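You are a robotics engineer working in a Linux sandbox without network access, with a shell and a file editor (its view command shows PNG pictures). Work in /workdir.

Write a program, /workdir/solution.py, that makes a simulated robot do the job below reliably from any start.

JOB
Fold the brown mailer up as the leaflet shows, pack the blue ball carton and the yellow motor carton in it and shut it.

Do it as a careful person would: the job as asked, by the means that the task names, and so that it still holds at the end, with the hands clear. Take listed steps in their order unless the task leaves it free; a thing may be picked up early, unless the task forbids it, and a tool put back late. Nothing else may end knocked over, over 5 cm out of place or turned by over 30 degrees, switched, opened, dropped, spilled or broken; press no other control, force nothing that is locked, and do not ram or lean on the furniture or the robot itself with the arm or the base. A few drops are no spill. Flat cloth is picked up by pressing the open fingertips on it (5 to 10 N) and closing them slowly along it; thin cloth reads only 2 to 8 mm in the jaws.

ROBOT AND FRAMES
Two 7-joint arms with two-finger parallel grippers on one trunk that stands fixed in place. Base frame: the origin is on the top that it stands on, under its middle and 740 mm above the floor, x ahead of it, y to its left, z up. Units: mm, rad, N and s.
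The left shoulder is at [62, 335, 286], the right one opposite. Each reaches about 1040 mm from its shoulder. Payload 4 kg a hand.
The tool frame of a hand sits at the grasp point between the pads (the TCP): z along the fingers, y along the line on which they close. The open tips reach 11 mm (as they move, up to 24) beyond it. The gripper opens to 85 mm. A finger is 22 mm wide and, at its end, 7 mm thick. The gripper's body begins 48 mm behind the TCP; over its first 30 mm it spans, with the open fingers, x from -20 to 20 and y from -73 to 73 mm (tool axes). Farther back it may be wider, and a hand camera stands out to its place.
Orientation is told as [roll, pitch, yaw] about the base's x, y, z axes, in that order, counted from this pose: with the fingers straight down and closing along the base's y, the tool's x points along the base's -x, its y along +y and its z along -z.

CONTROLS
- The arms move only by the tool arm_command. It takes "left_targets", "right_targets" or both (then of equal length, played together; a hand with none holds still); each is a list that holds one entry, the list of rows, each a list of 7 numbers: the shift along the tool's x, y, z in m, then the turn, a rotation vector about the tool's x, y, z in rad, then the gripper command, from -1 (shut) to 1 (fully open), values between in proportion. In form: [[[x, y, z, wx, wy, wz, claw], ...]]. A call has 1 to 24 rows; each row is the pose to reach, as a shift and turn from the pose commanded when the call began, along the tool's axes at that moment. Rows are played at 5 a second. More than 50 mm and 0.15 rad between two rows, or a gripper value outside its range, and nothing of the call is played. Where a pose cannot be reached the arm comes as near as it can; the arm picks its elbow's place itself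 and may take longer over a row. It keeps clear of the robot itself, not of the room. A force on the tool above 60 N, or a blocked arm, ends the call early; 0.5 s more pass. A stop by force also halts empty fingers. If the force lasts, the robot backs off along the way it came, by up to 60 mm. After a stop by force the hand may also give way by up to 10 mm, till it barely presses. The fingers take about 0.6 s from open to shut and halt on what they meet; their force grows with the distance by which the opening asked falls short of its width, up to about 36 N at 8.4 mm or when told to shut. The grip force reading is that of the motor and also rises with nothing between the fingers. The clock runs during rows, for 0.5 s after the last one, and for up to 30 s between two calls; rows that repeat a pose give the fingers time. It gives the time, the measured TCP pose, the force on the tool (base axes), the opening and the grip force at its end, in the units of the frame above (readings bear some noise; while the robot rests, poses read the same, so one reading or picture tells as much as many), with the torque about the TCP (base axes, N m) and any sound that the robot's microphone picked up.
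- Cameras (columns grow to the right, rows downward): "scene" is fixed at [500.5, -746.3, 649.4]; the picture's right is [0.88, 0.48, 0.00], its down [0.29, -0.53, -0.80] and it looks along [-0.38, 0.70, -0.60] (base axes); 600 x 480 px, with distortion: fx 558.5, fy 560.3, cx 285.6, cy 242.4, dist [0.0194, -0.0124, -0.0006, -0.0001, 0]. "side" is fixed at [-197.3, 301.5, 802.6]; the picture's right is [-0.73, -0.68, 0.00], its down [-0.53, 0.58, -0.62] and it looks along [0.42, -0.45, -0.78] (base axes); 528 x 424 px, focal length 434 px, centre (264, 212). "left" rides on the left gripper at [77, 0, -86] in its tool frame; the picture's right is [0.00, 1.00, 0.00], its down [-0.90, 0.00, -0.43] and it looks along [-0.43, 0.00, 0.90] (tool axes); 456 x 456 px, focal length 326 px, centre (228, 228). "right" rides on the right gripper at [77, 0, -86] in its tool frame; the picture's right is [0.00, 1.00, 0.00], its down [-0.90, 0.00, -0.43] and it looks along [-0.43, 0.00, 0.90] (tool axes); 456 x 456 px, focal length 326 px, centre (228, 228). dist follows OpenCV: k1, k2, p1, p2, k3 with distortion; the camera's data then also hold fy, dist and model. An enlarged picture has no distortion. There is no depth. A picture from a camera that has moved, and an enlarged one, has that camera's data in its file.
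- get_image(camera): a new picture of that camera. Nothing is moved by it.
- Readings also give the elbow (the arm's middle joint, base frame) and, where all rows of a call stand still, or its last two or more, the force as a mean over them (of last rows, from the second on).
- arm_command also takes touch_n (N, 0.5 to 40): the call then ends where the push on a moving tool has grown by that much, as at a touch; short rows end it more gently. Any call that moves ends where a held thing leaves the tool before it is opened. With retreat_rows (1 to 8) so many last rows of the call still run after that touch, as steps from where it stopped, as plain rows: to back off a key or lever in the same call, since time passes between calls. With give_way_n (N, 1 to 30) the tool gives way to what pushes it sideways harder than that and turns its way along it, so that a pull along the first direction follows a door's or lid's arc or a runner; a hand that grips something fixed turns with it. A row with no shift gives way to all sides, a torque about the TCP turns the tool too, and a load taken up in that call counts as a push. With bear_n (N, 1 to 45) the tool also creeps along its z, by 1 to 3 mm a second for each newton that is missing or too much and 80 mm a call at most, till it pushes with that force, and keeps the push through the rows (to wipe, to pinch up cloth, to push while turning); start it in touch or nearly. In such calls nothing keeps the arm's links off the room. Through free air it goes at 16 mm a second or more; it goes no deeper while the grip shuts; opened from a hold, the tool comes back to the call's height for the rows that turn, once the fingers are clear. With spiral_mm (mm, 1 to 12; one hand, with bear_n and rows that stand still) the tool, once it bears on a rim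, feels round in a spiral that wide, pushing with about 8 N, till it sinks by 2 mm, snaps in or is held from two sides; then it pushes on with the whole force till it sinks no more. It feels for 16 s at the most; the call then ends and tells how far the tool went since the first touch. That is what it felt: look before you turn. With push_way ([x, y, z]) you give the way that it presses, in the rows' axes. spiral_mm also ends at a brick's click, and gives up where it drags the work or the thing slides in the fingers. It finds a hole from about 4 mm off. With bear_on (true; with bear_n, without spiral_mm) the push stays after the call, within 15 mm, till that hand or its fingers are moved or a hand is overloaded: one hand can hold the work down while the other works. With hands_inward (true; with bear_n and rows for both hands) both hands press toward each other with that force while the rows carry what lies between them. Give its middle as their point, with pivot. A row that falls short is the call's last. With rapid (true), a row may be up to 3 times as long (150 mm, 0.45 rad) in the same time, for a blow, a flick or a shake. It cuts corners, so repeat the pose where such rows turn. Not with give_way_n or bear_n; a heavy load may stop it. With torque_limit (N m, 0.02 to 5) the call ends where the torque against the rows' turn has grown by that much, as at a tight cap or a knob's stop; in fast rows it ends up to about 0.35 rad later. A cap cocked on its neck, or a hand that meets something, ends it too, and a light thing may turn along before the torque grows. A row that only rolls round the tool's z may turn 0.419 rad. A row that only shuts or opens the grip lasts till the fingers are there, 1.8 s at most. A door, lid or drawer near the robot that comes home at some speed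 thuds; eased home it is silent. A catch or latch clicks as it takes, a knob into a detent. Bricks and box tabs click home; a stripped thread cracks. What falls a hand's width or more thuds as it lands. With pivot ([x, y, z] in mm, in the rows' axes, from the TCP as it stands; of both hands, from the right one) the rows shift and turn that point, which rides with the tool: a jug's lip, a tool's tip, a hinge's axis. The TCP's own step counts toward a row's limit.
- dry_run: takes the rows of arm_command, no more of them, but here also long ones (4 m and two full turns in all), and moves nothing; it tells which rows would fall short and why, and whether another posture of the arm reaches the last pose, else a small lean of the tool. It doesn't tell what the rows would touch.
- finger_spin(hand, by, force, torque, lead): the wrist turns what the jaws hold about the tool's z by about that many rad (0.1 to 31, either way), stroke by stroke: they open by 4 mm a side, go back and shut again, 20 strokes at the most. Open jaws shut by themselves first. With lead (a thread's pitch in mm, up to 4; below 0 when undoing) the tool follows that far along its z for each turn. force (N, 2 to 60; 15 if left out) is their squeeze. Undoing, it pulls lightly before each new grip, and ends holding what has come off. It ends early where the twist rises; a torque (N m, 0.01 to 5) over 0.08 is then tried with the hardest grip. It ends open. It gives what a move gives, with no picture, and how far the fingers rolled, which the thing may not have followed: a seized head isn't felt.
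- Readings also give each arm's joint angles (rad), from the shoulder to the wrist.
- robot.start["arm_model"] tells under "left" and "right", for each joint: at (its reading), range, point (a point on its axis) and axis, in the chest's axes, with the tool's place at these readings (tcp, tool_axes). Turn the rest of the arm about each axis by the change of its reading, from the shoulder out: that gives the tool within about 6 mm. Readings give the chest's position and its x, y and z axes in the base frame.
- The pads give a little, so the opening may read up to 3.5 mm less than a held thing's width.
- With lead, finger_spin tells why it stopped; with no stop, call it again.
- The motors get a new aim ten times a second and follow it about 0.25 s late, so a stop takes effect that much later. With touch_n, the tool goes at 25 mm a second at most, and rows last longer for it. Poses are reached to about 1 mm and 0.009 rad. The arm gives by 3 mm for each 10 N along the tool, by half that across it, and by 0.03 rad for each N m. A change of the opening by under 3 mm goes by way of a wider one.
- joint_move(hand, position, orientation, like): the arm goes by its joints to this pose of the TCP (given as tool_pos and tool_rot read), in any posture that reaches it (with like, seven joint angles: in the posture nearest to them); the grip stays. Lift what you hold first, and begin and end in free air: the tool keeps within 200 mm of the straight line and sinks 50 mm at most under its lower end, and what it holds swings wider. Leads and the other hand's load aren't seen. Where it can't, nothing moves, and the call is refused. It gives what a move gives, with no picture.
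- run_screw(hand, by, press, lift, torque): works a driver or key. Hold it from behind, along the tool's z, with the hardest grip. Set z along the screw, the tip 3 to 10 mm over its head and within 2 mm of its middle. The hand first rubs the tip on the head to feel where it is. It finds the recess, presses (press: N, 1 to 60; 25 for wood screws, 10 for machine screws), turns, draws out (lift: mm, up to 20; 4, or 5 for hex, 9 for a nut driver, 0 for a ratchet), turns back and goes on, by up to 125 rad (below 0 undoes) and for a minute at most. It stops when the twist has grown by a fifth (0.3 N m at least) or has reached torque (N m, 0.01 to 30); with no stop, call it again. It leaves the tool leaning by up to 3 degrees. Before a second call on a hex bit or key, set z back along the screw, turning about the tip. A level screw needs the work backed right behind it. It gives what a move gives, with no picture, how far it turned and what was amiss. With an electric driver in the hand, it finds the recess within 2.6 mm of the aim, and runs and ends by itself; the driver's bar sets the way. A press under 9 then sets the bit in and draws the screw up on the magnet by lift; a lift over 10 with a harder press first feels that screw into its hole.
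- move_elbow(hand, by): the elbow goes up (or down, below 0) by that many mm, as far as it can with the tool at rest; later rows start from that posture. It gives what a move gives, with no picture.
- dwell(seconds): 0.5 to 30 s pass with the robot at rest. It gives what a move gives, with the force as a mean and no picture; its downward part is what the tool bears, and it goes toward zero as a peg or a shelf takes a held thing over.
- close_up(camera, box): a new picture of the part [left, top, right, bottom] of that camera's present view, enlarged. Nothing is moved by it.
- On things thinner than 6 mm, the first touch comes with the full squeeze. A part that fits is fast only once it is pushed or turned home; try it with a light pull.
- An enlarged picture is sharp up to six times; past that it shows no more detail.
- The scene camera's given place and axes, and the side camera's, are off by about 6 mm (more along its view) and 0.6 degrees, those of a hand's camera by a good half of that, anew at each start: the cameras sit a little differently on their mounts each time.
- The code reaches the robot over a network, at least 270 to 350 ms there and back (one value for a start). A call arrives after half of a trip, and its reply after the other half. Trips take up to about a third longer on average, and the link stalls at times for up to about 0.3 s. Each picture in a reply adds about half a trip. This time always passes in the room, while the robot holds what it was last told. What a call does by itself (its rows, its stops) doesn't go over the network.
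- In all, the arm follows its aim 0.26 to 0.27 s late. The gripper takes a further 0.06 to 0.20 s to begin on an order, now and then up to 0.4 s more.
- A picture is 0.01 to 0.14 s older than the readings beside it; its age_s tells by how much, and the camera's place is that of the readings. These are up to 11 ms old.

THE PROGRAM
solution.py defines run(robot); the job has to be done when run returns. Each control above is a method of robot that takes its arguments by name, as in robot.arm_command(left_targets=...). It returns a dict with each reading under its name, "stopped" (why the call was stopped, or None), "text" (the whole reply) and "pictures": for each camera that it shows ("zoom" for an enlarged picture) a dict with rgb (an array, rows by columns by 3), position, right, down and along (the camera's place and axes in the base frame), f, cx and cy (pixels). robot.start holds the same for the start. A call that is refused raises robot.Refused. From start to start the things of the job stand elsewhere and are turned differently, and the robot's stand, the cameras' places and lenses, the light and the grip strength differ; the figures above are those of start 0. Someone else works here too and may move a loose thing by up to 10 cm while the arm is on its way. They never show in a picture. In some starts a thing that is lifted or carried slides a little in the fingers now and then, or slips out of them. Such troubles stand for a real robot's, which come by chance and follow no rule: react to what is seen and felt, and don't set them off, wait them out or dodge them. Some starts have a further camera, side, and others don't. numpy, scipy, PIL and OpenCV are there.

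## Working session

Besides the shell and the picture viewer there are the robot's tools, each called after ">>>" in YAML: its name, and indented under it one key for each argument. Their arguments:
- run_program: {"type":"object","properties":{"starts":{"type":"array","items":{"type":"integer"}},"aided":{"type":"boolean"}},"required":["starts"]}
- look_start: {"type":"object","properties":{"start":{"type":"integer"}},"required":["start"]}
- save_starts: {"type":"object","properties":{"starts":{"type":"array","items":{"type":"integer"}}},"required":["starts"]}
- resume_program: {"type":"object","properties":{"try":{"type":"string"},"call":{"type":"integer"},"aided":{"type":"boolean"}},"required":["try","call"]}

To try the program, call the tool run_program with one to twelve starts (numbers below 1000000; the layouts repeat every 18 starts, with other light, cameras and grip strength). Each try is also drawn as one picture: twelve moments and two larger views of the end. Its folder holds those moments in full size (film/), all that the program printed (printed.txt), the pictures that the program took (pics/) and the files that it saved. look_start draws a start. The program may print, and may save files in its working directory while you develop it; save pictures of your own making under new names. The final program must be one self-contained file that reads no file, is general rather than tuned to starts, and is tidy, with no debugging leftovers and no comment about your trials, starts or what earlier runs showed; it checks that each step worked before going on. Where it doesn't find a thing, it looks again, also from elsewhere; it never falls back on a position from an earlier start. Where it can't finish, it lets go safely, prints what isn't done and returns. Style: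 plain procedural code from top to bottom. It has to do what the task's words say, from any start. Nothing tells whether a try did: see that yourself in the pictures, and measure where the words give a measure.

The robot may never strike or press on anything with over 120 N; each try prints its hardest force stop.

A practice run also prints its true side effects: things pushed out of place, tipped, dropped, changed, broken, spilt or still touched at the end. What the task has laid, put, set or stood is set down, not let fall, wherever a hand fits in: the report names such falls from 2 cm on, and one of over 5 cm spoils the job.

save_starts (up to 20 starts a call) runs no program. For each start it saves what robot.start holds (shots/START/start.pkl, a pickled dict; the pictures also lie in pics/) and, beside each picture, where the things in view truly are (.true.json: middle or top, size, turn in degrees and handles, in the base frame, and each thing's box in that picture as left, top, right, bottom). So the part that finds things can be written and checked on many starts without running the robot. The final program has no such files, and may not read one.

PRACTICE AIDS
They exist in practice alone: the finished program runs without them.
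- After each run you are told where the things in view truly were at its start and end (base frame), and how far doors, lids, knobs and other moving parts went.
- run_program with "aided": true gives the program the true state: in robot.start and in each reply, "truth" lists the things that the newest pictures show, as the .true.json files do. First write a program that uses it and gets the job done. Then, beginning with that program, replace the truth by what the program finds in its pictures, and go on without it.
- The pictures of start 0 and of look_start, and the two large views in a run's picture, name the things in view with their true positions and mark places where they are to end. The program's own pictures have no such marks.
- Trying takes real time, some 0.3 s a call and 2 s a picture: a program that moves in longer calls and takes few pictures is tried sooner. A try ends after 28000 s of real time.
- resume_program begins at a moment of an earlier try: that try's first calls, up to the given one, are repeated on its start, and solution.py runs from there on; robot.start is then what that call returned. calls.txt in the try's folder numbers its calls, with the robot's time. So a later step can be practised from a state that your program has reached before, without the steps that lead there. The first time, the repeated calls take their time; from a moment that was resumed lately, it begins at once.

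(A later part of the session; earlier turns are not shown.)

```bash
cd /workdir && cat src/e_hold.py src/f_steps.py
```

```text
# ---------------------------------------------------------------- holding and placing the mailer

def front_grip(u, tilt, camera):
    """A pinch on the front wall; tilt leans the wrist towards +u, and camera is the side that the camera faces."""
    return tips(vec(u, -54, 27), lean(tilt, U, camera * U))


GRIPS = {(u * s, tilt * s, camera): front_grip(u * s, tilt * s, camera)
         for u, tilt in ((58, 10), (48, 24), (30, 0)) for s in (1, -1) for camera in (1, -1)}


def grips_opposite(s):
    return {key: [grip] for key, grip in GRIPS.items() if key[0] * s < -40}


def tilted(grip, roll, pitch=0.0):
    """The grip with the mailer's side at +u raised by roll and its lid raised by pitch."""
    T, foot = rot(V, -roll) @ rot(U, pitch), vec(-93 * np.sign(roll), -54, 0)
    return foot + T @ (grip[0] - foot) + Z, T @ grip[1], grip[2]


def approach(hand, pose, swivel, balls):
    """Brings a hand down to a pose in the mailer's frame. A mailer that nobody holds is looked at first."""
    if S.holder is None:
        park(OTHER[hand], balls)
    rise(hand)
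    swing_to(hand, above(placed(pose)), swivel)
    if S.holder is None:
        expected = S.place
        look(quick=True)
        if apart(expected, S.place) > 15:
            raise Failed('the mailer has been moved')
    work(hand, [above(pose), pose])
    S.aim[hand] = measured(hand)


def enter(plan, part):
    """Brings the hand for a part of the plan to the start of its path, and returns that hand and that path."""
    approach(plan.hand[part], plan.path[part][0], plan.swivel[part], plan.balls[part])
    return plan.hand[part], plan.path[part]


def pinch(hand, grip, depth, opening):
    """Lowers the open fingers over an upright panel and shuts them on it."""
    if work(hand, [opened(grip, opening)], step=depth / 8, touch_n=12):
        raise Failed('the fingers came down on the card')
    S.holder = hand
    work(hand, [opened(grip, 18), grip, grip, grip])
    check_pinch(hand)


def check_pinch(hand):
    if not 0.8 < width(hand) < 7:
        raise Failed('the card is not between the fingers')


def take_hold(hand, key, swivel, balls):
    if (hand, key) != (S.holder, S.grip):
        let_go()
        approach(hand, opened(shifted(GRIPS[key], 50 * Z), 34), swivel, balls)
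        pinch(hand, GRIPS[key], 50, 34)
        S.grip = key


def hold_front(plan):
    take_hold(plan.hand['hold'], plan.key['hold'], plan.swivel['hold'], plan.balls['hold'])
    return plan.hand['hold'], GRIPS[plan.key['hold']]


def let_go(opening=30.0):
    hand, S.holder, S.grip = S.holder, None, None
    if hand:
        if S.aim[hand][2] < opening and width(hand) > 0.8:
            set_grip(hand, opening)
        glide(hand, [shifted(S.aim[hand], 50 * Z)], step=20)
        rise(hand)


def pressing(u, v, R, opening=0.0):
    """The pose with the lowest corner of the fingertips a little above a spot of the flat card."""
    down = R.T @ -Z
    corner = vec(11 * np.clip(down[0] * 50, -1, 1), (opening / 2 + 3.3) * np.clip(down[1] * 50, -1, 1), -3)
    return tips(vec(u, v, 13), R, opening, corner + 3 * unit(down * vec(0, 1, 1)))


def bear_down(hand, pose, force):
    """A hand that stands at a pressing pose presses the card on the bench and keeps pressing."""
    if not work(hand, [shifted(pose, -16 * Z)], step=2, touch_n=2):
        raise Failed('the holding hand met nothing')
    S.holder = hand
    glide(hand, [S.aim[hand]] * 3, bear_n=force, bear_on=True, push_way=(S.aim[hand][1].T @ -Z).tolist())


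def slide(goal, wish):
    """Slides the mailer to goal by its front wall, if possible in the wished grip. Returns whether a way was found."""
    def room(places):
        return np.minimum(mailer_room(places), support([(0, -20, 0)], places))

    ends, vias = np.array([S.place, goal]), stations(70, 30)
    options = {(hand, key): min(ease_at(hand, [above(grip), grip], ends)[0].min(), 25)
               + 10 * ((hand, key) == wish) + 10 * ((hand, key) == (S.holder, S.grip))
               for hand in HANDS for key, grip in GRIPS.items()}
    for hand, key in sorted(options, key=options.get, reverse=True)[:8]:
        margin, places, swivel = route(hand, GRIPS[key], S.place, goal, vias, room)
        if margin > 5:
            break
    else:
        return False
    balls = ease_at(hand, [GRIPS[key]], places, swivels=(swivel,))[2][:, 0]
    if S.holder == hand:
        park(OTHER[hand], balls)
    take_hold(hand, key, swivel, balls)
    places = places + np.linspace(1, 0, len(places))[:, None] * wrap(S.place - places[0])
    for part in np.array_split(places[1:], 1 + int(apart(places[0], places[-1]) / 200)):
        glide(hand, [placed(shifted(GRIPS[key], Z), place) for place in part], step=25)
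        S.place = part[-1]
        check_pinch(hand)
        raise_elbow(hand)
    work(hand, [GRIPS[key]])
    look()
    return True


def arrange(ways):
    """Picks a way to do a step, and first slides the mailer if there is a better place for it."""
    plan = choose(ways, np.array([S.place]))[0]
    if plan.margin < 20 and S.folds.get('front', 0) > 60:
        for other in choose(ways, stations(30, 15))[:10]:
            if other.score <= plan.score:
                break
            if slide(other.place, (other.hand.get('hold'), other.key.get('hold'))):
                plan = other
                break
    if plan.margin < -15:
        raise Failed('the arms cannot reach the mailer as this step needs')
    return plan


# ---------------------------------------------------------------- the walls

def lifting(u, deg, overlap):
    """Upright shut fingers with their narrow side against the edge of the front wall as it rises."""
    radius = 60.5 - overlap
    return tips(vec(u, -54 - radius * cos(deg), radius * sin(deg) - 0.5), lean(0, -V, -V), 0.0, CORNER)


def ploughing(u, f, deg, radius, tilt=38.0, turn=0.0):
    """Leaning shut fingers under the front wall (f = -1) or the back wall (f = 1) as it is folded by deg."""
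    way = f * cos(turn) * V + sin(turn) * U
    return tips(swung(vec(u, 54 * f, CARD / 2), f * V, deg, radius), lean(tilt, way, way), 0.0, CORNER)


def front_path(u, tilt, turn):
    rising = [lifting(u, *at) for at in ((0, 8), (5, 8), (12, 8), (22, 8), (30, 7), (45, 6), (60, 5), (70, 4))]
    return ([shifted(lifting(u, 0, -9.5), 9 * Z), lifting(u, 0, -4.5)] + rising + [lifting(u, 70, -12), lifting(u, 15, -25)]
            + [ploughing(u, -1, deg, radius, tilt, turn) for deg, radius in [(12, 80)] + [(d, 50) for d in range(18, 147, 8)]])


def raise_front():
    """Lifts the front wall by its edge, then folds it well past upright so that it stays up."""
    holds = {(turn, camera): [pressing(0, 30, lean(25, heading(90 + turn), camera * V), 80)]
             for turn in (0, 35, -35) for camera in (1, -1)}
    paths = {(u, turn): front_path(u, 35, turn) for u, turn in ((30, 0), (-30, 0), (30, 30), (-30, -30))}
    plan = arrange([way_of(on_bench=[(0, -105, 0)], hold=holds, work=paths)])
    holder, path = enter(plan, 'hold')
    bear_down(holder, path[0], 35)
    hand, path = enter(plan, 'work')
    work(hand, path[1:10], step=2.5)
    work(hand, path[10:14], step=10)
    work(hand, path[14:], step=8)
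    wait(4)
    work(hand, path[:20:-1] + [shifted(path[20], -30 * V)], step=12)
    rise(hand)
    let_go()
    confirm({'front': 85})


def back_path(turn):
    R = ploughing(0, 1, 0, 0, turn=turn)[1]
    spiral = ((20, 15, 198), (20, 30, 195), (20, 45, 192), (0, 60, 188), (0, 80, 175), (-20, 95, 150), (-20, 98, 120),
              (-20, 98, 80), (-20, 100, 50), (-20, 115, 50), (-20, 130, 50), (-20, 140, 50), (-20, 146, 50))
    return lambda s: ([tips(vec(35 * s, v, z), R, 0.0, CORNER) for v, z in ((305, 30), (254, 16))]
                      + [ploughing(u * s, 1, deg, radius, turn=turn) for u, deg, radius in spiral])


def raise_back():
    """Tips the blank so that a finger gets under the lid, then folds the back wall well past upright."""
    plan = arrange([way_of(
        s, [(-150 * s, -10, 0), (0, 54, 0)],
        work={turn: back_path(turn * s)(s) for turn in (0, 25)},
        hold={key: [grip, tilted(grip, 25 * s, 14)] for key, grip in GRIPS.items() if abs(key[0]) < 50},
        hold_side={(turn, camera): [pressing(-150 * s, -10, lean(30, -s * cos(turn) * U - sin(turn) * V, camera * V))]
                   for turn in (0, 30) for camera in (1, -1)}) for s in (1, -1)])
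    holder, grip = hold_front(plan)
    work(holder, [tilted(grip, 0, 14), tilted(grip, 25 * plan.side, 14)], step=10)
    check_pinch(holder)
    hand, path = enter(plan, 'work')
    work(hand, path[1:2], step=15)
    work(holder, [tilted(grip, 0, 14), tilted(grip, 0, 5)], step=10, turn=0.08)
    let_go()
    S.folds['back'] = 5
    S.holder = hand
    approach(holder, plan.path['hold_side'][0], plan.swivel['hold_side'], None)
    bear_down(holder, plan.path['hold_side'][0], 25)
    work(hand, path[2:], step=12)
    wait(6)
    work(hand, path[:9:-1] + [shifted(path[10], 90 * V)], step=12)
    rise(hand)
    let_go()
    confirm({'back': 84})


def sweeping(s, f, crease, radius, gain, deg):
    """Leaning shut fingers on the outer face of an ear or wing with an upright crease, as it is folded by deg."""
    turn = -5 + min(deg, 150) * gain
    way = s * cos(turn) * U - f * sin(turn) * V
    R, face = lean(38, way, way), s * sin(deg) * U + f * cos(deg) * V
    point = crease + radius * (s * cos(deg) * U - f * sin(deg) * V) + face * (CARD / 2 + 6.3 * abs(face @ R[:, 1]))
    return tips(point, R, 0.0, CORNER)


def sweep_path(s, f, crease, radius, gain, most):
    arc = [sweeping(s, f, crease, radius, gain, deg) for deg in np.linspace(0, most, 13)]
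    behind = shifted(arc[0], 22 * f * V)
    return [shifted(behind, 60 * s * U), behind] + arc


def sweep(hand, path, s, seconds):
    """Folds an ear or wing far past square, so that it springs back to square, and leaves it."""
    work(hand, path[:2], step=25)
    work(hand, path[2:], step=9)
    wait(seconds)
    work(hand, [path[12], path[10], path[8], shifted(path[8], 70 * s * U)], step=20)


def ear_paths(s):
    return (sweep_path(s, 1, vec(90.2 * s, 54, 28), 33, 0.28, 165),
            sweep_path(s, -1, vec(90.2 * s, -54, 28), 33, 0.16, 150))


def fold_ears():
    """Folds in the two ears of one side."""
    sides = [s for s in (1, -1) if not (folded(('back ear', s)) and folded(('front ear', s)))]
    plan = arrange([way_of(s, work={0: sum(ear_paths(s), [])}, hold=grips_opposite(s)) for s in sides])
    hold_front(plan)
    hand, _ = enter(plan, 'work')
    for path in ear_paths(plan.side):
        sweep(hand, path, plan.side, 2)
    rise(hand)
    confirm({('back ear', plan.side): 86, ('front ear', plan.side): 82})


def nudge_path(u, turn):
    arc = [ploughing(u, 1, deg, 50, turn=turn) for deg in (70, 95, 80)]
    away = shifted(arc[0], 30 * V)
    return [away] + arc + [away]


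def side_pose(s, point, opening, tilt, finger):
    """A hand at a side wall; point is the outer face of its inner finger (-1) or the pad of its outer finger (1)."""
    R = lean(tilt, s * U, -V)
    outward = np.sign(R[:, 1] @ (s * U))
    return tips(point, R, opening, outward * finger * (opening / 2 + 6.3 * (finger < 0)) * V)


def side_paths(s):
    """The paths that get under a side wall, raise it, and roll its inner part over the ears."""
    crease = vec(93 * s, -8, CARD / 2)
    under = [side_pose(s, vec(238 * s, -8, 25), 0, 25, -1), side_pose(s, vec(203 * s, -8, 12), 0, 38, -1)]
    rising = [side_pose(s, swung(crease, s * U, deg, radius), opening, 38, -1) for deg, radius, opening in
              ((25, 106, 0), (50, 104, 0), (70, 100, 0), (70, 100, 28), (70, 100, 55), (85, 98, 55))]
    rolling = [side_pose(s, vec(u * s, -8, z), opening, tilt, 1) for u, z, opening, tilt in
               ((115, 52, 55, 38), (97, 42, 55, 38), (96, 36, 48, 20), (95, 32, 38, 0), (95, 20, 36, 0),
                (95, 13, 30, 0), (95, 12, 20, 0))]
    return under, rising, rolling


def lock_side(hand, s, height):
    """Squeezes the rolled wall, drags its tabs down to their slots and presses them home."""
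    grip = side_pose(s, vec(94.5 * s, -8, height), 9, 0, 1)
    work(hand, [opened(grip, 20), opened(grip, 12), opened(grip, 6), opened(grip, 0), opened(grip, 0)], step=3)
    work(hand, [opened(grip, 7)] * 3 + [opened(shifted(grip, max(5 - height, -12) * Z), 7)], step=2)
    work(hand, [opened(grip, 7), opened(grip, 40)], step=4)
    top = tips(vec(88 * s, -8, 57), grip[1])
    work(hand, [opened(shifted(top, 25 * Z), 40), shifted(top, 25 * Z), shifted(top, 25 * Z), shifted(top, 14 * Z)], step=20)
    work(hand, [top, top], step=3)
    work(hand, [shifted(top, 25 * Z)], step=10)


def roll_side():
    """Raises one side wall and rolls it over the ears until its tabs click into their slots."""
    sides = [s for s in (1, -1) if s not in S.locked]
    ways = []
    for s in sides:
        holds = {key: path + [tilted(path[0], 12 * s)] for key, path in grips_opposite(s).items()}
        ways.append(way_of(s, [(0, 0, 0), (-93 * s, -20, 0)], work={0: sum(side_paths(s), [])}, hold=holds))
        if not S.locked:
            ways[-1].parts['nudge'] = {turn: nudge_path(30 * s, turn * s) for turn in (0, 30, 55)}
    plan = arrange(ways)
    s, clicks = plan.side, S.clicks
    holder, grip = hold_front(plan)
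    if not S.locked:
        hand, path = enter(plan, 'nudge')
        work(hand, path[1:3], step=6)
        work(hand, path[3:4], step=2)
        work(hand, path[4:], step=20)
    under, rising, rolling = side_paths(s)
    hand, _ = enter(plan, 'work')
    work(holder, [tilted(grip, 12 * s)], step=10, turn=0.08)
    check_pinch(holder)
    work(hand, under[1:], step=15)
    work(holder, [grip], step=10, turn=0.08)
    work(hand, rising, step=11)
    work(hand, rolling[:4], step=6, turn=0.07)
    work(hand, rolling[4:], step=3)
    lock_side(hand, s, 12)
    rise(hand)
    if S.clicks == clicks:
        look()
        raise Failed('the tabs of a side wall did not click home')
    S.locked.append(s)
    confirm({('outer', s): 90, ('top', s): 85, ('inner', s): 95})


# ---------------------------------------------------------------- the lid

LID_HINGE = vec(0, 57.5, 62)
FLAP_HINGE = vec(0, 62, 166.3)


def wing_path(s):
    return sweep_path(s, 1, vec(82.5 * s, 61, 122), 36, 0.35, 172)


def lid_grip(u, height, tilt, camera):
    return tips(vec(u, FLAP_HINGE[1], height), lean(tilt, U, camera * U))


def over_lid(grip):
    """The open hand above the upright lid, which leans back a little."""
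    return opened(shifted(grip, (250 - grip[0][2]) * Z + 10 * V), 64)


def pinch_lid(plan, part):
    hand, (_, grip, *_) = enter(plan, part)
    if work(hand, [opened(shifted(grip, 10 * V), 64)], step=8, touch_n=12):
        raise Failed('the fingers came down on the flap')
    work(hand, [opened(shifted(grip, 10 * V), 30), opened(grip, 15), grip, grip, grip], step=4)
    check_pinch(hand)
    return hand


def fold_wing():
    """One hand holds the lid by its top while the other folds a wing."""
    ways = []
    for s in (s for s in (1, -1) if not folded(('wing', s))):
        grips = {(tilt, camera): lid_grip(0, 152, -s * tilt, camera) for tilt in (0, 12) for camera in (1, -1)}
        ways.append(way_of(s, work={0: wing_path(s)}, hold_lid={key: [over_lid(grip), grip] for key, grip in grips.items()}))
    plan = arrange(ways)
    let_go()
    S.holder = pinch_lid(plan, 'hold_lid')
    hand, path = enter(plan, 'work')
    sweep(hand, path, plan.side, 5)
    rise(hand)
    let_go(50)
    confirm({('wing', plan.side): 95})


def bending(camera, deg):
    """The pinch on the flap with the flap bent forward by deg."""
    (p, R, _), T = lid_grip(0, 175, 0, camera), rot(U, deg)
    return FLAP_HINGE + T @ (p - FLAP_HINGE), T @ R, 0.0


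def on_lid(deg, along):
    """A point of the lid once it has come down by deg from upright, and the way that its outer face looks."""
    return LID_HINGE + along * (cos(deg) * Z - sin(deg) * V), cos(deg) * V + sin(deg) * Z


def touching(point, face, finger, opening, tilt, camera):
    """An open hand whose front (-1) or rear (1) fingertip touches the card at point."""
    R = lean(tilt, -V, camera * U)
    return tips(point + (CARD / 2 + 3.15) * face, R, opening, vec(0, finger * np.sign(R[1, 1]) * (opening / 2 + 3.15), -3.15))


def tuck_path(camera):
    """The front finger leads the flap's edge in behind the front wall; then the rear finger takes the lid down."""
    path = []
    for lid, flap, along, opening, tilt in (
            (-6, 15, 45, 30, 15), (-2, 42, 45, 30, 15), (14, 46, 44, 35, 15), (30, 50, 42, 45, 15), (42, 60, 39, 45, 22),
            (47, 75, 37, 45, 30), (48, 95, 35, 45, 32), (49, 114, 34, 45, 32), (57, 114, 34, 45, 31), (64, 114, 34, 45, 30)):
        point, face = on_lid(lid + flap, along)
        path.append(touching(point - LID_HINGE + on_lid(lid, 104.3)[0], face, -1, opening, tilt, camera))
    return path + [touching(*on_lid(lid, along), 1, opening, tilt, camera) for lid, along, opening, tilt in
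                   ((68, 63, 45, 20), (71, 62, 70, 10), (80, 62, 72, 8), (90, 62, 72, 8), (94, 62, 72, 8))]


def shut_lid():
    """With one finger behind the mailer, the other hand bends the flap, tucks it in and presses the lid down."""
    backs = {turn: ploughing(0, 1, 84, 34, 45, turn) for turn in (0, 30, -30)}
    plan = arrange([way_of(
        bend={camera: [over_lid(bending(camera, 0))] + [bending(camera, deg) for deg in range(0, 71, 10)] for camera in (1, -1)},
        tuck={camera: tuck_path(camera) for camera in (1, -1)},
        hold_back={turn: [shifted(pose, 45 * V), pose] for turn, pose in backs.items()})])
    let_go()
    holder, path = enter(plan, 'hold_back')
    S.holder = holder
    work(holder, [shifted(path[1], 8 * V)], step=15)
    work(holder, path[1:], step=3)
    hand, path = pinch_lid(plan, 'bend'), plan.path['bend']
    work(hand, path[2:], step=10, turn=0.09)
    wait(5)
    work(hand, [path[7], path[6], path[5], opened(path[5], 30)], step=10, turn=0.09)
    work(hand, [opened(shifted(path[5], -70 * path[5][1][:, 2]), 30)], step=15)
    hand, path = enter(plan, 'tuck')
    for pose in path[1:]:
        work(hand, [pose], step=6, turn=0.07)
    wait(5)
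    work(hand, [shifted(path[-1], 60 * Z)], step=8)
    rise(hand)
    work(holder, plan.path['hold_back'][:1], step=15)
    let_go()
    confirm({'lid': 95, 'flap': 90})
```

```bash
cd /workdir && cat src/d1_views.py src/d2_fit.py
```

```text
# ---------------------------------------------------------------- cameras

EYE = vec(77, 0, -86)                   # a hand's camera in the tool frame
EYE_AXES = np.column_stack([V, vec(-0.902, 0, -0.431), vec(-0.431, 0, 0.902)])
MOUNT_LEEWAY = vec(5, 5, 5, 0.5, 0.5, 0.5, 2, 2)
FIXTURES = np.array([(0, 0, z, 24) for z in range(80, 1100, 30)] + [(0, 0, 25, 55), (35, 0, 65, 45), (-45, 0, 65, 45)]
                    + [(60, 330 * s, z, 58) for s in (1, -1) for z in range(20, 340, 40)], float)


def arm_balls(hand):
    """Middles and radii of balls that cover an arm, and of those that cover its fingers."""
    p, R, _ = measured(hand)
    chain = np.column_stack([arm_now(hand), LINK_RADII + 4])
    chain = np.vstack([2 * chain[0] - chain[1], chain])
    fingers = [[*(p + R @ vec(0, s * (width(hand) / 2 + out), back)), radius] for s in (1, -1)
               for back, out, radius in ((10, 4, 14), (-8, 7, 16), (-26, 12, 20), (-48, 8, 26))]
    return np.vstack([np.linspace(chain[i], chain[i + 1], 4)[:3] for i in range(8)] + [chain[8:10]]), np.array(fingers)


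def view_of(name, picture):
    """A picture with its camera's data and the balls that hide things from it.

    Its tint holds the logarithms of red over green and of green over blue, which shade leaves unchanged."""
    balls = [FIXTURES]
    for hand in HANDS:
        arm, fingers = arm_balls(hand)
        balls += [arm[:16] if hand == name else arm, fingers]
    light = np.log(cv2.GaussianBlur(picture['rgb'].astype(np.float32), (0, 0), 0.7) + 4)
    return SimpleNamespace(
        name=name, rgb=picture['rgb'], tint=light[..., :2] - light[..., 1:] - S.casts[name],
        eye=np.array(picture['position'], float),
        R=np.column_stack([picture['right'], picture['down'], picture['along']]),
        focal=vec(picture['f'], picture.get('fy', picture['f'])), centre=vec(picture['cx'], picture['cy']),
        dist=np.array(picture.get('dist', np.zeros(5)), float), balls=np.vstack(balls))


def balance(views):
    """Takes one camera's colour cast out of its pictures, so that their coolest greys have no tint."""
    tints = np.vstack([cv2.blur(view.tint, (7, 7))[view.rgb.min(-1) > 45][::9] for view in views])
    cast = np.median(tints[np.argsort(tints.sum(-1))[len(tints) // 10:len(tints) // 3]], 0)
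    S.casts[views[0].name] += cast
    for view in views:
        view.tint -= cast


def take_view(name):
    return view_of(name, call('get_image', camera=name)['pictures'][name])


def pixels(view, points, mount=None):
    """Where points appear in a picture. A mount holds the errors of a camera's seat and of its arm's readings."""
    shift, turn, offset = np.split(S.mounts[view.name] if mount is None else mount, (3, 6))
    ahead = (points + vec(*offset, 0) - view.eye) @ (view.R @ rot(turn, length(turn))) + shift
    xy = ahead[..., :2] / np.maximum(ahead[..., 2:], 1)
    r2, (k1, k2, p1, p2, k3) = np.minimum(dot(xy, xy), 1.5)[..., None], view.dist
    xy = xy * (1 + r2 * (k1 + r2 * (k2 + r2 * k3)) + 2 * (xy @ vec(p2, p1))[..., None]) + r2 * vec(p2, p1)
    return xy * view.focal + view.centre - 0.5


def framed(view, at):
    return ((at > 1) & (at < vec(*view.rgb.shape[1::-1]) - 2)).all(-1)


def hidden(eye, points, balls):
    """Which points lie behind one of the balls."""
    to_balls = balls[:, :3] - eye
    nearest = unit(points - eye) @ to_balls.T
    along = np.clip(nearest, 0, length(points - eye)[..., None])
    return (dot(to_balls, to_balls) - 2 * along * nearest + along ** 2 < balls[:, 3] ** 2).any(-1)


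def seen(view, points):
    return framed(view, pixels(view, points)) & ~hidden(view.eye, points, view.balls)


def read(image, at):
    """An image's values at these pixels."""
    column, row = np.moveaxis(np.clip(at.round(), 0, vec(*image.shape[1::-1]) - 1).astype(int), -1, 0)
    return image[row, column]


def coloured(tint, kind):
    """Which tints are those of the mailer, of a carton or of the tray."""
    red, green = tint[..., 0], tint[..., 1]
    if kind == 'mailer':
        return (red > 0.08) & (red < 0.38) & (green > 0.15) & (green < 0.55) & (red + green > 0.3)
    if kind == 'blue':
        return (red < -0.2) & (green < -0.2)
    if kind == 'yellow':
        return (green > 0.65) & (red < 0.45) & (red > 0)
    return (red > 0.5) & (green < 0.4)


def strength(tint, kind):
    """A measure that falls steadily from the colour of a thing to the colours round it."""
    red, green = tint[..., 0], tint[..., 1]
    if kind == 'mailer':
        return np.clip(red + green, -0.1, 0.65)
    return np.clip(-red - green, -0.6, 0.9) if kind == 'blue' else np.clip(green - red / 2, -0.2, 0.9)


def share_seen(hand, pose, points):
    """The share of these points that a hand's camera would see from a pose."""
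    eye = pose[0] + pose[1] @ EYE
    x, y, z = ((points - eye) @ pose[1] @ EYE_AXES).T
    in_picture = (np.abs(x) < 0.66 * z) & (y > -0.66 * z) & (y < 0.3 * z)
    return np.mean(in_picture & ~hidden(eye, points, np.vstack([FIXTURES, *arm_balls(OTHER[hand])])))


def gap_to_other(hand, balls):
    """The least gap between an arm, hand included, along each of several paths and the other arm as it stands."""
    distance = length(balls[..., None, :] - arm_now(OTHER[hand]))
    return (distance - LINK_RADII[:, None] - LINK_RADII).min((-1, -2, -3))


def go_and_see(points, earlier=()):
    """Takes a free hand to where it sees these points from a new side. Returns its picture in a list."""
    options, target = [], points.mean(0) * vec(1, 1, 0)
    for hand in (hand for hand in HANDS if hand != S.holder):
        poses = []
        for distance, turn, top in product((60, 160, 260), range(0, 360, 20), (1, -1)):
            way = heading(turn)
            R = lean(np.degrees(np.arctan2(distance, 400)) - 14 * top, way, top * way)
            poses.append((target + way * distance + Z * 400 - R @ EYE, R, S.aim[hand][2]))
        margin, swivel, balls = ease_of(hand, [[pose] for pose in poses])
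        for i in np.flatnonzero((margin > 15) & (gap_to_other(hand, balls) > 40)):
            p, R, _ = poses[i]
            novelty = min([length(p + R @ EYE - view.eye) for view in earlier] + [250]) / 250
            way = length(p - S.aim[hand][0]) / 2000 + (3 - np.trace(R.T @ S.aim[hand][1])) / 30
            options.append((share_seen(hand, poses[i], points) * novelty - way, hand, poses[i], swivel[i]))
    for _, hand, pose, swivel in sorted(options, key=lambda option: -option[0])[:3]:
        try:
            rise(hand)
            swing_to(hand, pose, swivel)
            return [take_view(hand)]
        except Failed:
            continue
    return []


def pan(hand):
    """Pictures all round from one spot near the flat blank, taken as the upright hand rolls."""
    middle = spots(weight_centre()[None], S.place)[0]
    points = middle + grid(range(-400, 401, 40), range(-400, 401, 40), [380])
    points = points[(length((points - shoulder(hand))[:, :2]) > 300) & (length(points[:, :2]) > 180)]
    paths = [[(p, lean(0, U, heading(bearing(p - shoulder(hand)) + turn)), 85.0) for turn in range(-150, 151, 60)]
             for p in points]
    margin, swivel, balls = ease_of(hand, paths, swivels=(0, -20))
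    margin = np.minimum(margin, gap_to_other(hand, balls) - 30)
    best = np.argmax(np.minimum(margin, 15) - length((points - middle)[:, :2]) / 100)
    path = min(paths[best], paths[best][::-1], key=lambda path: -np.trace(path[0][1].T @ S.aim[hand][1]))
    rise(hand)
    swing_to(hand, path[0], swivel[best])
    views = []
    for pose in path:
        glide(hand, [pose, pose, pose], turn=0.14)
        views.append(take_view(hand))
    balance(views)
    return views


# ---------------------------------------------------------------- matching shapes to pictures

def make_solid(outline, height):
    """The bounding planes of an upright prism, and points along its edges with the edges' directions."""
    corners = np.array([(u, v, 0.0) for u, v in outline])
    sides = np.roll(corners, -1, 0) - corners
    normals = unit(np.cross(sides, Z))
    normals *= np.sign(dot(normals, corners - corners.mean(0)))[:, None]
    points, ways = [], []
    for corner, side in zip(corners, sides):
        count = int(round(length(side) / 10))
        for k, z in product(range(count), (0, height)):
            points.append(corner + side * (k + 0.5) / count + z * Z)
            ways.append(unit(side))
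    return SimpleNamespace(normals=np.vstack([normals, Z, -Z]), offsets=np.r_[dot(normals, corners), height, 0],
                           points=np.array(points), ways=np.array(ways))


def block_solid(long, wide, high):
    return {'whole': make_solid(rectangle(-long / 2, long / 2, -wide / 2, wide / 2), high)}


SHAPES = {'mailer': {name: make_solid(panel[3], CARD) for name, panel in PANELS.items()},
          **{name: block_solid(*size) for name, size in CARTONS.items()}}


def posed(kind, place, folds):
    """A thing's solids, each with its turn and shift in the base frame."""
    origin, M = frames(place)
    parts = panel_frames(folds) if kind == 'mailer' else {'whole': (np.eye(3), CARD * Z)}
    return [(SHAPES[kind][name], M @ R, origin + M @ t) for name, (R, t) in parts.items()]


def edge_points(solids):
    return np.vstack([solid.points @ R.T + t for solid, R, t in solids])


def covered(eye, points, solids, depth=np.inf):
    """Which rays from the eye through the points meet a solid, within depth times the point's distance."""
    met = np.zeros(len(points), bool)
    for solid, R, t in solids:
        normals = solid.normals @ R.T
        rate = normals @ (points - eye).T + 1e-9
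        crossing = (solid.offsets + normals @ (t - eye))[:, None] / rate
        met |= np.where(rate < 0, crossing, 0).max(0) < np.where(rate > 0, crossing, depth).min(0).clip(None, depth)
    return met


def silhouette(eye, solids):
    """The numbers of the edge points that lie on a thing's outline as seen from the eye, and their outward ways."""
    points = edge_points(solids)
    across = unit(np.cross(points - eye, np.vstack([solid.ways @ R.T for solid, R, _ in solids])))
    numbers, outward = np.tile(np.arange(len(points)), 2), np.vstack([across, -across])
    for offset in (0.2, 3.5, 7, -4):
        keep = covered(eye, points[numbers] + offset * outward, solids) == (offset < 0)
        numbers, outward = numbers[keep], outward[keep]
    return numbers, outward


def outline_in(view, kind, solids):
    """The same for the part of the outline that a picture shows, with the points themselves."""
    numbers, outward = silhouette(view.eye, solids)
    points = edge_points(solids)[numbers]
    keep = seen(view, points + 4 * outward) & seen(view, points - 4 * outward)
    if kind != 'mailer':
        keep &= ~covered(view.eye, points + 2 * outward + Z, posed('mailer', S.place, S.folds), 0.99)
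    return numbers[keep], outward[keep], points[keep]


def agreement(views, kind, place, folds):
    """How many points of a thing's outline the pictures bear out, and how many they show in all."""
    solids, good, count = posed(kind, place, folds), 0, 0
    for view in views:
        _, outward, points = outline_in(view, kind, solids)
        gap = np.maximum(3.5, 2.5 * length(points - view.eye) / view.focal[0])[:, None] * outward
        inside, outside = (coloured(read(view.tint, pixels(view, points + s * gap)), kind) for s in (-1, 1))
        good, count = good + np.sum(inside & ~outside), count + len(points)
    return good, count


def rank(views, kind, places, folds, slack):
    """These places for a thing, sorted by how well its outline, give or take slack, suits the pictures."""
    score, middle = np.zeros(len(places)), places.mean(0)
    origin, M = frames(middle)
    solids = posed(kind, np.zeros(3), folds)
    for view in views:
        numbers, outward = silhouette(M.T @ (view.eye - origin) if any(folds.values()) else 2000 * Z, solids)
        pick = np.linspace(0, len(numbers) - 1, 60).astype(int)
        points, outward = edge_points(solids)[numbers[pick]], outward[pick]
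        mask = np.pad(coloured(view.tint, kind)[1:-1, 1:-1], 1).astype(np.int8)
        for part in np.array_split(np.arange(len(places)), 1 + len(places) // 4000):
            inside, outside = (pixels(view, spots(points + s * slack * outward, places[part])) for s in (-1, 1))
            score[part] += ((read(mask, inside) - read(mask, outside)) * framed(view, outside)).sum(-1)
    return places[np.argsort(-score)]


def find_edges(view, kind, solids, reach):
    """Looks across each point of the outline, reach mm either way, for the step in colour.

    Returns the points' numbers, the pixels of the steps and the vectors that turn a miss in pixels into mm."""
    numbers, outward, points = outline_in(view, kind, solids)
    if not len(numbers):
        return numbers, np.zeros((0, 2)), np.zeros((0, 2))
    at = pixels(view, points)
    across = pixels(view, points + outward) - at
    along = unit(pixels(view, points + np.cross(outward, unit(points - view.eye))) - at)
    across -= along * dot(across, along)[:, None]
    span = np.maximum(reach * length(across), 2.5)
    offsets = np.arange(-int(span.max()) - 4, int(span.max()) + 4.1, 0.5)
    line = (at[:, None] + offsets[:, None] * unit(across)[:, None]).astype(np.float32)
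    tint = cv2.remap(view.tint, line, None, cv2.INTER_LINEAR, borderMode=cv2.BORDER_REPLICATE)
    level = strength(tint, kind)
    step = cv2.filter2D(level, -1, np.float32([[1, 2, 2, 2, 1, 0, -1, -2, -2, -2, -1]]) / 8)
    valid = coloured(np.roll(tint, 5, 1), kind) & ~coloured(np.roll(tint, -5, 1), kind)
    merit = np.where(valid & (np.abs(offsets) <= span[:, None]), step * (1 - 0.3 * np.abs(offsets) / span[:, None]), 0)
    best = merit.argmax(1)
    weights = np.maximum(step, 1e-6) ** 3 * (np.abs(offsets - offsets[best][:, None]) <= 2)
    found = at + (weights @ offsets / weights.sum(1))[:, None] * unit(across)
    keep = merit.max(1) > 0.08
    return numbers[keep], found[keep], (across / dot(across, across)[:, None])[keep]


def fit(views, kind, place, folds, leeway, reaches, cameras=()):
    """Adjusts a thing's place, the folds named in leeway and the mounts of these cameras to the pictures."""
    def unpack(x):
        mounts = dict(zip(cameras, x[3 + len(leeway):].reshape(-1, len(MOUNT_LEEWAY))))
        return x[:3], {**folds, **dict(zip(leeway, x[3:]))}, {**S.mounts, **mounts}

    def misses(x):
        at, angles, mounts = unpack(x)
        points = edge_points(posed(kind, at, angles))
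        return np.concatenate([dot(pixels(view, points[numbers], mounts[view.name]) - found, scale)
                               for view, (numbers, found, scale) in zip(views, edges)])

    x = np.concatenate([place, [folds.get(name, 0.0) for name in leeway]] + [S.mounts[name] for name in cameras])
    prior = np.r_[x[:3 + len(leeway)], np.zeros(len(MOUNT_LEEWAY) * len(cameras))]
    stiffness = np.concatenate([[20, 20, 8], list(leeway.values())] + [MOUNT_LEEWAY] * len(cameras)) ** -2.0
    for reach in reaches:
        solids = posed(kind, *unpack(x)[:2])
        edges = [find_edges(view, kind, solids, reach) for view in views]
        trust = np.concatenate([np.full(len(edge[0]), 0.5 if view.name in HANDS else 0.05)
                                for view, edge in zip(views, edges)])
        miss, change = misses(x), np.zeros(len(x))
        slopes = np.column_stack([misses(x + 0.05 * unit_step) - miss for unit_step in np.eye(len(x))]) / 0.05
        for scale in np.geomspace(reach, max(1.0, reach / 5), 8):
            weights = trust / (1 + ((miss + slopes @ change) / scale) ** 2) ** 2
            normal = slopes.T @ (weights[:, None] * slopes) + np.diag(stiffness)
            change = -np.linalg.solve(normal, slopes.T @ (weights * miss) + stiffness * (x - prior))
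        x = x + change
        place, folds, S.mounts = unpack(x)
    good, count = agreement(views, kind, place, folds)
    doubt = np.sqrt(np.diag(np.linalg.inv(normal)))
    return SimpleNamespace(place=place, folds=folds, good=good, count=count, share=good / (count + 5),
                           doubt=length(doubt[:3] * vec(1, 1, 2)), fold_doubt=dict(zip(leeway, doubt[3:])))


def best_fit(views, kind, ranked, folds, leeway, reaches):
    """Fits a thing from the first few distinct places of a ranking and keeps the best result."""
    results = []
    while len(ranked) and len(results) < 4:
        results.append(fit(views, kind, ranked[0], folds, leeway, reaches))
        ranked = ranked[apart(ranked, ranked[0]) > 45]
    return max(results, key=lambda result: 1.5 * result.good - 0.5 * result.count, default=None)


def cells_of(views, kind, spacing, height):
    """The points of a level grid at which most pictures show the colour of a thing."""
    cells = grid(range(-600, 901, spacing), range(-900, 901, spacing), [height])
    votes = np.zeros(len(cells))
    for view in views:
        at = pixels(view, cells)
        votes += framed(view, at) * coloured(read(view.tint, at), kind)
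    return cells[votes >= max(1, votes.max() / 2)]


def search(views, kind):
    """Looks for the flat blank or a carton anywhere on the bench."""
    spacing, height, turns, slack = (24, 3, range(-180, 180, 8), 18) if kind == 'mailer' else (8, 14, range(0, 180, 15), 7)
    cells = cells_of(views, kind, spacing, height)
    if not len(cells):
        return None
    places = np.vstack([cells * vec(1, 1, 0) + turn * Z for turn in turns])
    return best_fit(views, kind, rank(views, kind, places, {}, slack), {}, {}, (1.5 * slack, slack, 6, 4))
```

```bash
cd /workdir && cat src/d3_look.py src/g_pack.py src/h_run.py
```

```text
# ---------------------------------------------------------------- looking

def regions(mask, size):
    """The connected parts of a mask that are at least size cells wide, as masks over its flattened cells."""
    kernel = cv2.getStructuringElement(cv2.MORPH_ELLIPSE, (size, size))
    count, labels = cv2.connectedComponents(cv2.morphologyEx(mask.astype(np.uint8), cv2.MORPH_OPEN, kernel))
    return [labels.ravel() == label for label in range(1, count)]


def map_bench(views):
    """Finds the bench's edges, the walls and what else stands on the bench, by the colour round the blank."""
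    shape = (181, 221)
    cells = grid(np.linspace(-800, 1000, shape[0]), np.linspace(-1100, 1100, shape[1]), [0])
    blank = covered(vec(*S.place[:2], 5000), cells, posed('mailer', S.place, {}))
    away = 10 * cv2.distanceTransform((~blank).reshape(shape).astype(np.uint8), cv2.DIST_L2, 5).ravel()
    shown, bare, wooden, red = np.zeros((4, len(cells)))
    for name in {view.name for view in views}:
        own = [view for view in views if view.name == name]
        visible = np.array([seen(view, cells) & (length(cells - view.eye) < (1100 if name in HANDS else 1700)) for view in own])
        tints = np.array([read(cv2.blur(view.tint, (5, 5)), pixels(view, cells)) for view in own])
        beside = tints[visible & (away > 15) & (away < 80)]
        if len(beside) > 100:
            tints -= np.median(beside[beside.sum(-1) < np.median(beside.sum(-1)) + 0.02], 0)
            shown += visible.sum(0)
            bare += (visible & (np.abs(tints) < vec(0.03, 0.04)).all(-1)).sum(0)
            wooden += (visible & (tints.sum(-1) > 0.4)).sum(0)
            red += (visible & coloured(tints, 'tray')).sum(0)
    bare = (bare > 0.3 * shown) & ~blank
    top = cells[max(regions((bare | (away < 15)).reshape(shape), 5), key=np.sum) & bare]
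    turns = S.place[2] - 90 + np.arange(-55, 55.1, 0.5)
    out = top @ heading(turns).T
    front = turns[np.argmax((out > np.quantile(out, 0.999, axis=0) - 30).sum(0))]
    S.edges = [(way, np.quantile(top @ way, 0.999) + 3) for way in heading(front + vec(0, 90, 180, 270))]
    S.walls = []
    for k in (1, 2, 3):
        depth = edge_distance(cells, [S.edges[k]])
        beyond = (depth < -20) & (depth > -200) & (edge_distance(cells, S.edges[:k] + S.edges[k + 1:]) > 0) & (shown > 0)
        if k == 2 or np.sum(beyond & (wooden > 0.5 * shown)) <= 0.3 * np.sum(beyond):
            S.walls.append(S.edges[k])
    taken = (shown > 0) & ~bare & (away > 15) & (edge_distance(cells, S.edges) > 10)
    S.blocks = {}
    for k, part in enumerate(regions(taken.reshape(shape), 9)):
        low = np.mean(red[part] > 0.5 * shown[part]) > 0.25
        S.blocks[k] = make_block(cells[part], 25 if low else 270)


def fixed_views():
    return [take_view(name) for name in S.mounts if name not in HANDS]


def survey():
    """Finds the flat blank, measures the cameras' seats against it and maps the bench."""
    views = fixed_views() + [take_view(hand) for hand in HANDS]
    found = search(views, 'mailer')
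    S.place = found.place if found and found.share > 0.2 else vec(250, 0, 90)
    first = min(HANDS, key=lambda hand: length(S.aim[hand][0][:2] - S.place[:2]))
    home = above(S.aim[first])
    views = pan(first) + fixed_views()
    swing_to(first, home, 0.0)
    views += pan(OTHER[first]) + fixed_views()
    found = search([view for view in views if view.name in HANDS], 'mailer')
    if found:
        found = fit(views, 'mailer', found.place, {}, {}, (25, 18, 12, 8, 5, 4, 3), tuple(S.mounts))
    if not found or found.share < 0.6:
        raise Failed('the flat blank was not found')
    S.place, S.folds = found.place, {}
    map_bench(views)
    S.cartons = {name: found.place for name in CARTONS for found in [search(views, name)] if found}


def views_of(points):
    """Pictures of the fixed cameras and of the hands' cameras that have some of these points in view."""
    return fixed_views() + [take_view(hand) for hand in HANDS if share_seen(hand, measured(hand), points) > 0.15]


def fold_leeway():
    """How far each fold that can move may have moved since it was last seen."""
    leeway = {name: 6.0 for name in ('front', 'back', 'lid', 'flap')}
    for s in (1, -1):
        leeway['wing', s] = 6.0
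        if s not in S.locked:
            leeway.update({('front ear', s): 6.0, ('back ear', s): 6.0, ('outer', s): 3.0, ('inner', s): 3.0})
    return {name: slack if S.folds.get(name, 0) > 10 else 1.5 for name, slack in leeway.items()}


def match_mailer(views, unsure):
    """Fits the mailer to the pictures: where it was, else round about. The unsure folds may stand at any angle."""
    found = fit(views, 'mailer', S.place, S.folds, fold_leeway(), (10, 6, 4))
    if found.share < 0.6:
        ranked = rank(views, 'mailer', S.place + grid(range(-132, 133, 12), range(-132, 133, 12), range(-42, 43, 6)), S.folds, 9)
        other = best_fit(views, 'mailer', ranked, S.folds, fold_leeway(), (14, 9, 6, 4))
        if other.share > found.share + 0.15:
            found = other
    for name in unsure:
        def merit(angle):
            good, count = agreement(views, 'mailer', found.place, {**found.folds, name: angle})
            return 2 * good - count
        angle = max(range(0, 121, 10), key=merit)
        if merit(angle) > merit(found.folds.get(name, 0)) + 12:
            found = fit(views, 'mailer', found.place, {**found.folds, name: angle}, {**fold_leeway(), name: 10.0}, (8, 5, 4))
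    return found


def look(unsure=(), quick=False):
    """Finds how the mailer lies now. Unless quick, a free hand goes to look too if the cameras leave doubt."""
    views = views_of(spots(mailer_points(S.folds), S.place))
    for tries in range(3):
        found = match_mailer(views, unsure)
        if found.share > 0.5:
            if found.doubt < 1.5 or apart(found.place, S.place) > 3 * found.doubt:
                S.place = found.place
            S.folds = found.folds
            if quick or found.doubt < 1.5 or tries == 2:
                return
        if quick or tries == 2:
            break
        views = views + go_and_see(spots(mailer_points(S.folds), S.place), [view for view in views if view.name in HANDS])
    if not quick:
        raise Failed('the mailer was not found')


def folded(name):
    return S.folds.get(name, 0) > 60


def confirm(expected):
    """Checks in pictures that these folds stand about as expected."""
    S.folds.update(expected)
    look(list(expected))
    if any(S.folds[name] < angle - 25 for name, angle in expected.items()):
        raise Failed('a fold has sprung back')


def find_carton(name):
    """The place of a carton, seen by a hand's camera from nearby."""
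    views = []
    for tries in range(4):
        guess = S.cartons.get(name, S.place)
        points = spots(grid((-40, 0, 40), (-30, 30), [20]), guess)
        if tries == 0:
            views = views_of(points)
        elif tries < 3 or name in S.cartons:
            views += go_and_see(points, [view for view in views if view.name in HANDS])
        found = search(views, name)
        if found and found.share > 0.35:
            S.cartons[name] = found.place
            near = [view for view in views if view.name in HANDS and length(view.eye - points.mean(0)) < 560]
            found = fit(near, name, found.place, {}, {}, (8, 5, 4)) if near else None
            if found and found.share > 0.45 and found.doubt < 5:
                S.cartons[name] = found.place
                return found.place
    raise Failed(f'the {name} carton was not found')


# ---------------------------------------------------------------- the cartons

LEANS = ((12, 1), (26, 1), (26, -1))    # tilts and camera sides with which a hand stays clear of the open lid
CARRY = 90.0


def carton_grip(name, tilt, camera, lift=0.0):
    """A grip across a carton, in its own frame, with the wrist leaning along its length."""
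    _, wide, high = CARTONS[name]
    point = vec(-10 * sin(tilt), 0, TRAY_FLOOR + lift + high - 12.5 + 11 * sin(tilt))
    p, R, _ = tips(point, lean(tilt, U, camera * U), wide)
    return p, R, wide - 10


def in_mailer(place):
    """A carton's middle in the mailer's frame."""
    return unplaced((place * vec(1, 1, 0), np.eye(3), 0))[0]


def is_packed(name):
    return name in S.cartons and (np.abs(in_mailer(S.cartons[name])[:2]) < (72, 40)).all()


def berth(name):
    """The place for a carton in the mailer's frame: the yellow one goes beside the blue one, or else on it."""
    if name == 'blue':
        return vec(-26, 4, -90)
    u = in_mailer(S.cartons['blue'])[0]
    return vec(next(spot for spot in (u + 56, u - 56, u) if abs(spot) < 45 or spot == u), 4, -90)


def picks(name, place, leans):
    """The ways to pick a carton up at a place, the easiest first."""
    found = []
    for hand, (tilt, camera), flip in product(HANDS, leans, (0, 180)):
        path = [above(carton_grip(name, tilt, camera)), carton_grip(name, tilt, camera, 50)]
        (margin,), (swivel,), (balls,) = ease_at(hand, path, [place + flip * Z], swivels=(0, -20, 20, -45, 45, -70, 70))
        found.append(SimpleNamespace(hand=hand, lean=(tilt, camera), place=place + flip * Z, margin=margin,
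                                     swivel=swivel, balls=balls))
    return sorted(found, key=lambda pick: -pick.margin)


def check_carton(name, hand):
    if abs(width(hand) - CARTONS[name][1] + 1.5) > 5:
        raise Failed(f'the {name} carton is not in the fingers')


def pick_up(name, pick):
    """Looks at a carton once more from just above it, grips it and lifts it."""
    hand, grip, wide = pick.hand, carton_grip(name, *pick.lean), CARTONS[name][1]
    park(OTHER[hand], pick.balls)
    travel(hand, placed(opened(shifted(grip, 130 * Z), wide + 20), pick.place), pick.swivel)
    found = fit([take_view(hand)], name, pick.place, {}, {}, (12, 8, 5, 4))
    if found.share < 0.4 or apart(found.place, pick.place) > 25:
        raise Failed(f'the {name} carton has been moved')
    pick.place = found.place
    low = placed(grip, pick.place)
    glide(hand, [opened(shifted(low, 30 * Z), wide + 20)], step=25)
    if glide(hand, [opened(low, wide + 20)], step=4, touch_n=6) and measured(hand)[0][2] > low[0][2] + 5:
        raise Failed(f'the fingers came down on something beside the {name} carton')
    glide(hand, [opened(S.aim[hand], wide + 4)] + [opened(S.aim[hand], grip[2])] * 3)
    check_carton(name, hand)
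    S.carrier = hand
    glide(hand, [shifted(low, 10 * Z), shifted(low, CARRY * Z)], step=15)
    check_carton(name, hand)


def carry(name, pick, start, goal):
    """Carries a carton low over the bench and round the lid, or high over everything if there is no such way."""
    hand, grip = pick.hand, carton_grip(name, *pick.lean, CARRY)
    points = spots(mailer_points(S.folds), S.place)
    S.blocks['lid'] = make_block(points[points[:, 2] > 70], 225)
    vias = grid(range(-200, 601, 50), range(-600, 601, 50), [0])
    margin, places, swivel = route(hand, grip, start, goal, vias, lambda places: edge_distance(places * vec(1, 1, 0), S.edges) - 20)
    del S.blocks['lid']
    park(OTHER[hand], ease_at(hand, [grip], places, swivels=(swivel,))[2][:, 0])
    if margin > 0:
        glide(hand, [placed(grip, place) for place in places[1:]], step=30, turn=0.12)
    else:
        travel(hand, placed(grip, goal), ease_at(hand, [above(grip), grip], [goal], swivels=(0, -20, 20, -45, 45))[1][0])
    check_carton(name, hand)


def set_down(name, pick, place, most):
    """Lowers a carton until it rests, and lets go unless that is more than most mm above the bench."""
    hand, low = pick.hand, placed(carton_grip(name, *pick.lean), place)
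    glide(hand, [shifted(low, (CARRY - 10) * Z)], step=15)
    if not glide(hand, [shifted(low, -10 * Z)], step=4, touch_n=5) or measured(hand)[0][2] > low[0][2] + most:
        glide(hand, [shifted(low, CARRY * Z)], step=15)
        raise Failed(f'the {name} carton did not come to rest where it should')
    rest = opened(S.aim[hand], CARTONS[name][1] + 7)
    S.carrier, S.cartons[name] = None, place
    glide(hand, [rest] * 3)
    glide(hand, [shifted(rest, 20 * Z), shifted(rest, 160 * Z)], step=20)


def move_carton(name, pick, goal):
    """Takes a carton to the place that goal() tells. If that fails with the carton in hand, it is taken back."""
    pick_up(name, pick)
    try:
        carry(name, pick, pick.place, goal())
        look(quick=True)
        set_down(name, pick, goal(), 25)
    except Failed:
        if S.carrier and width(pick.hand) > CARTONS[name][1] - 7:
            p, R, _ = S.aim[pick.hand]
            carry(name, pick, vec(p[0], p[1], bearing(R[:, 0] * pick.lean[1])), pick.place)
            set_down(name, pick, pick.place, 60)
        raise


def pack(name):
    """Puts a carton in the open mailer and checks that it lies there."""
    def goal():
        return spots(berth(name)[None] * vec(1, 1, 0), S.place)[0] + (S.place[2] + berth(name)[2]) * Z

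    place = find_carton(name)
    if is_packed(name):
        return
    options = picks(name, place, LEANS)
    options = [pick for pick in options if pick.margin > max(min(options[0].margin - 10, 15), -15)]
    if not options:
        raise Failed(f'no hand reaches the {name} carton')
    plan = arrange([way_of(workers=(pick.hand,), work={k: [placed(carton_grip(name, *pick.lean), berth(name))]})
                    for k, pick in enumerate(options)])
    let_go()
    move_carton(name, options[plan.key['work']], goal)
    find_carton(name)
    if not is_packed(name):
        raise Failed(f'the {name} carton is not in the mailer')


# ---------------------------------------------------------------- the job

def back_off():
    """Lets go and takes both hands up, each first back along its fingers, the holding one last."""
    for hand in sorted(HANDS, key=lambda hand: hand == S.holder):
        S.aim[hand] = p, R, opening = measured(hand)
        if p[2] < CLEAR - 30:
            try:
                if width(hand) > max(opening, 0) + 0.8:
                    set_grip(hand, width(hand) + 16)
                glide(hand, [shifted(S.aim[hand], -50 * R[:, 2])], step=12)
                rise(hand)
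            except (Failed, S.robot.Refused) as trouble:
                print(f'The {hand} hand could not back off: {trouble}')
    S.holder = S.grip = S.carrier = None


def persist(step, *arguments):
    """Does a step. After a failure it lets go, looks again and starts the step anew, a few times at most."""
    for attempts_left in range(4, -1, -1):
        try:
            if attempts_left < 4 and step is not survey:
                look([name for name in fold_leeway() if name not in ('lid', 'flap') or folded(('wing', 1))])
            return step(*arguments)
        except (Failed, S.robot.Refused) as trouble:
            back_off()
            if not attempts_left:
                raise Failed(trouble)
            print(f'Trying again, since {trouble}.')


def begin(robot):
    S.robot, S.readings, S.clicks = robot, dict(robot.start), 0
    S.holder = S.grip = S.carrier = None
    S.folds, S.locked, S.cartons, S.blocks, S.walls = {}, [], {}, {}, [(Z, 5000.0)]
    S.aim = {hand: (None, None, min(width(hand), 85.0)) for hand in HANDS}
    S.aim = {hand: measured(hand) for hand in HANDS}
    S.mounts = {name: np.zeros(len(MOUNT_LEEWAY)) for name in robot.start['pictures']}
    S.casts = {name: np.zeros(2, np.float32) for name in S.mounts}
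    for name, picture in robot.start['pictures'].items():
        balance([view_of(name, picture)])


JOB = (('finding the blank', survey), ('raising the front wall', raise_front), ('raising the back wall', raise_back),
       ('folding in the first two ears', fold_ears), ('folding in the other two ears', fold_ears),
       ('locking the first side wall', roll_side), ('locking the other side wall', roll_side),
       ('packing the blue carton', pack, 'blue'), ('packing the yellow carton', pack, 'yellow'),
       ('folding the first wing', fold_wing), ('folding the other wing', fold_wing), ('shutting the lid', shut_lid))


def run(robot):
    begin(robot)
    for done, (_, step, *arguments) in enumerate(JOB):
        try:
            persist(step, *arguments)
        except Failed as trouble:
            print(f'Stopped, since {trouble}. Not done: ' + ', '.join(entry[0] for entry in JOB[done:]) + '.')
            return
    print('The mailer is folded, packed and shut.')
```

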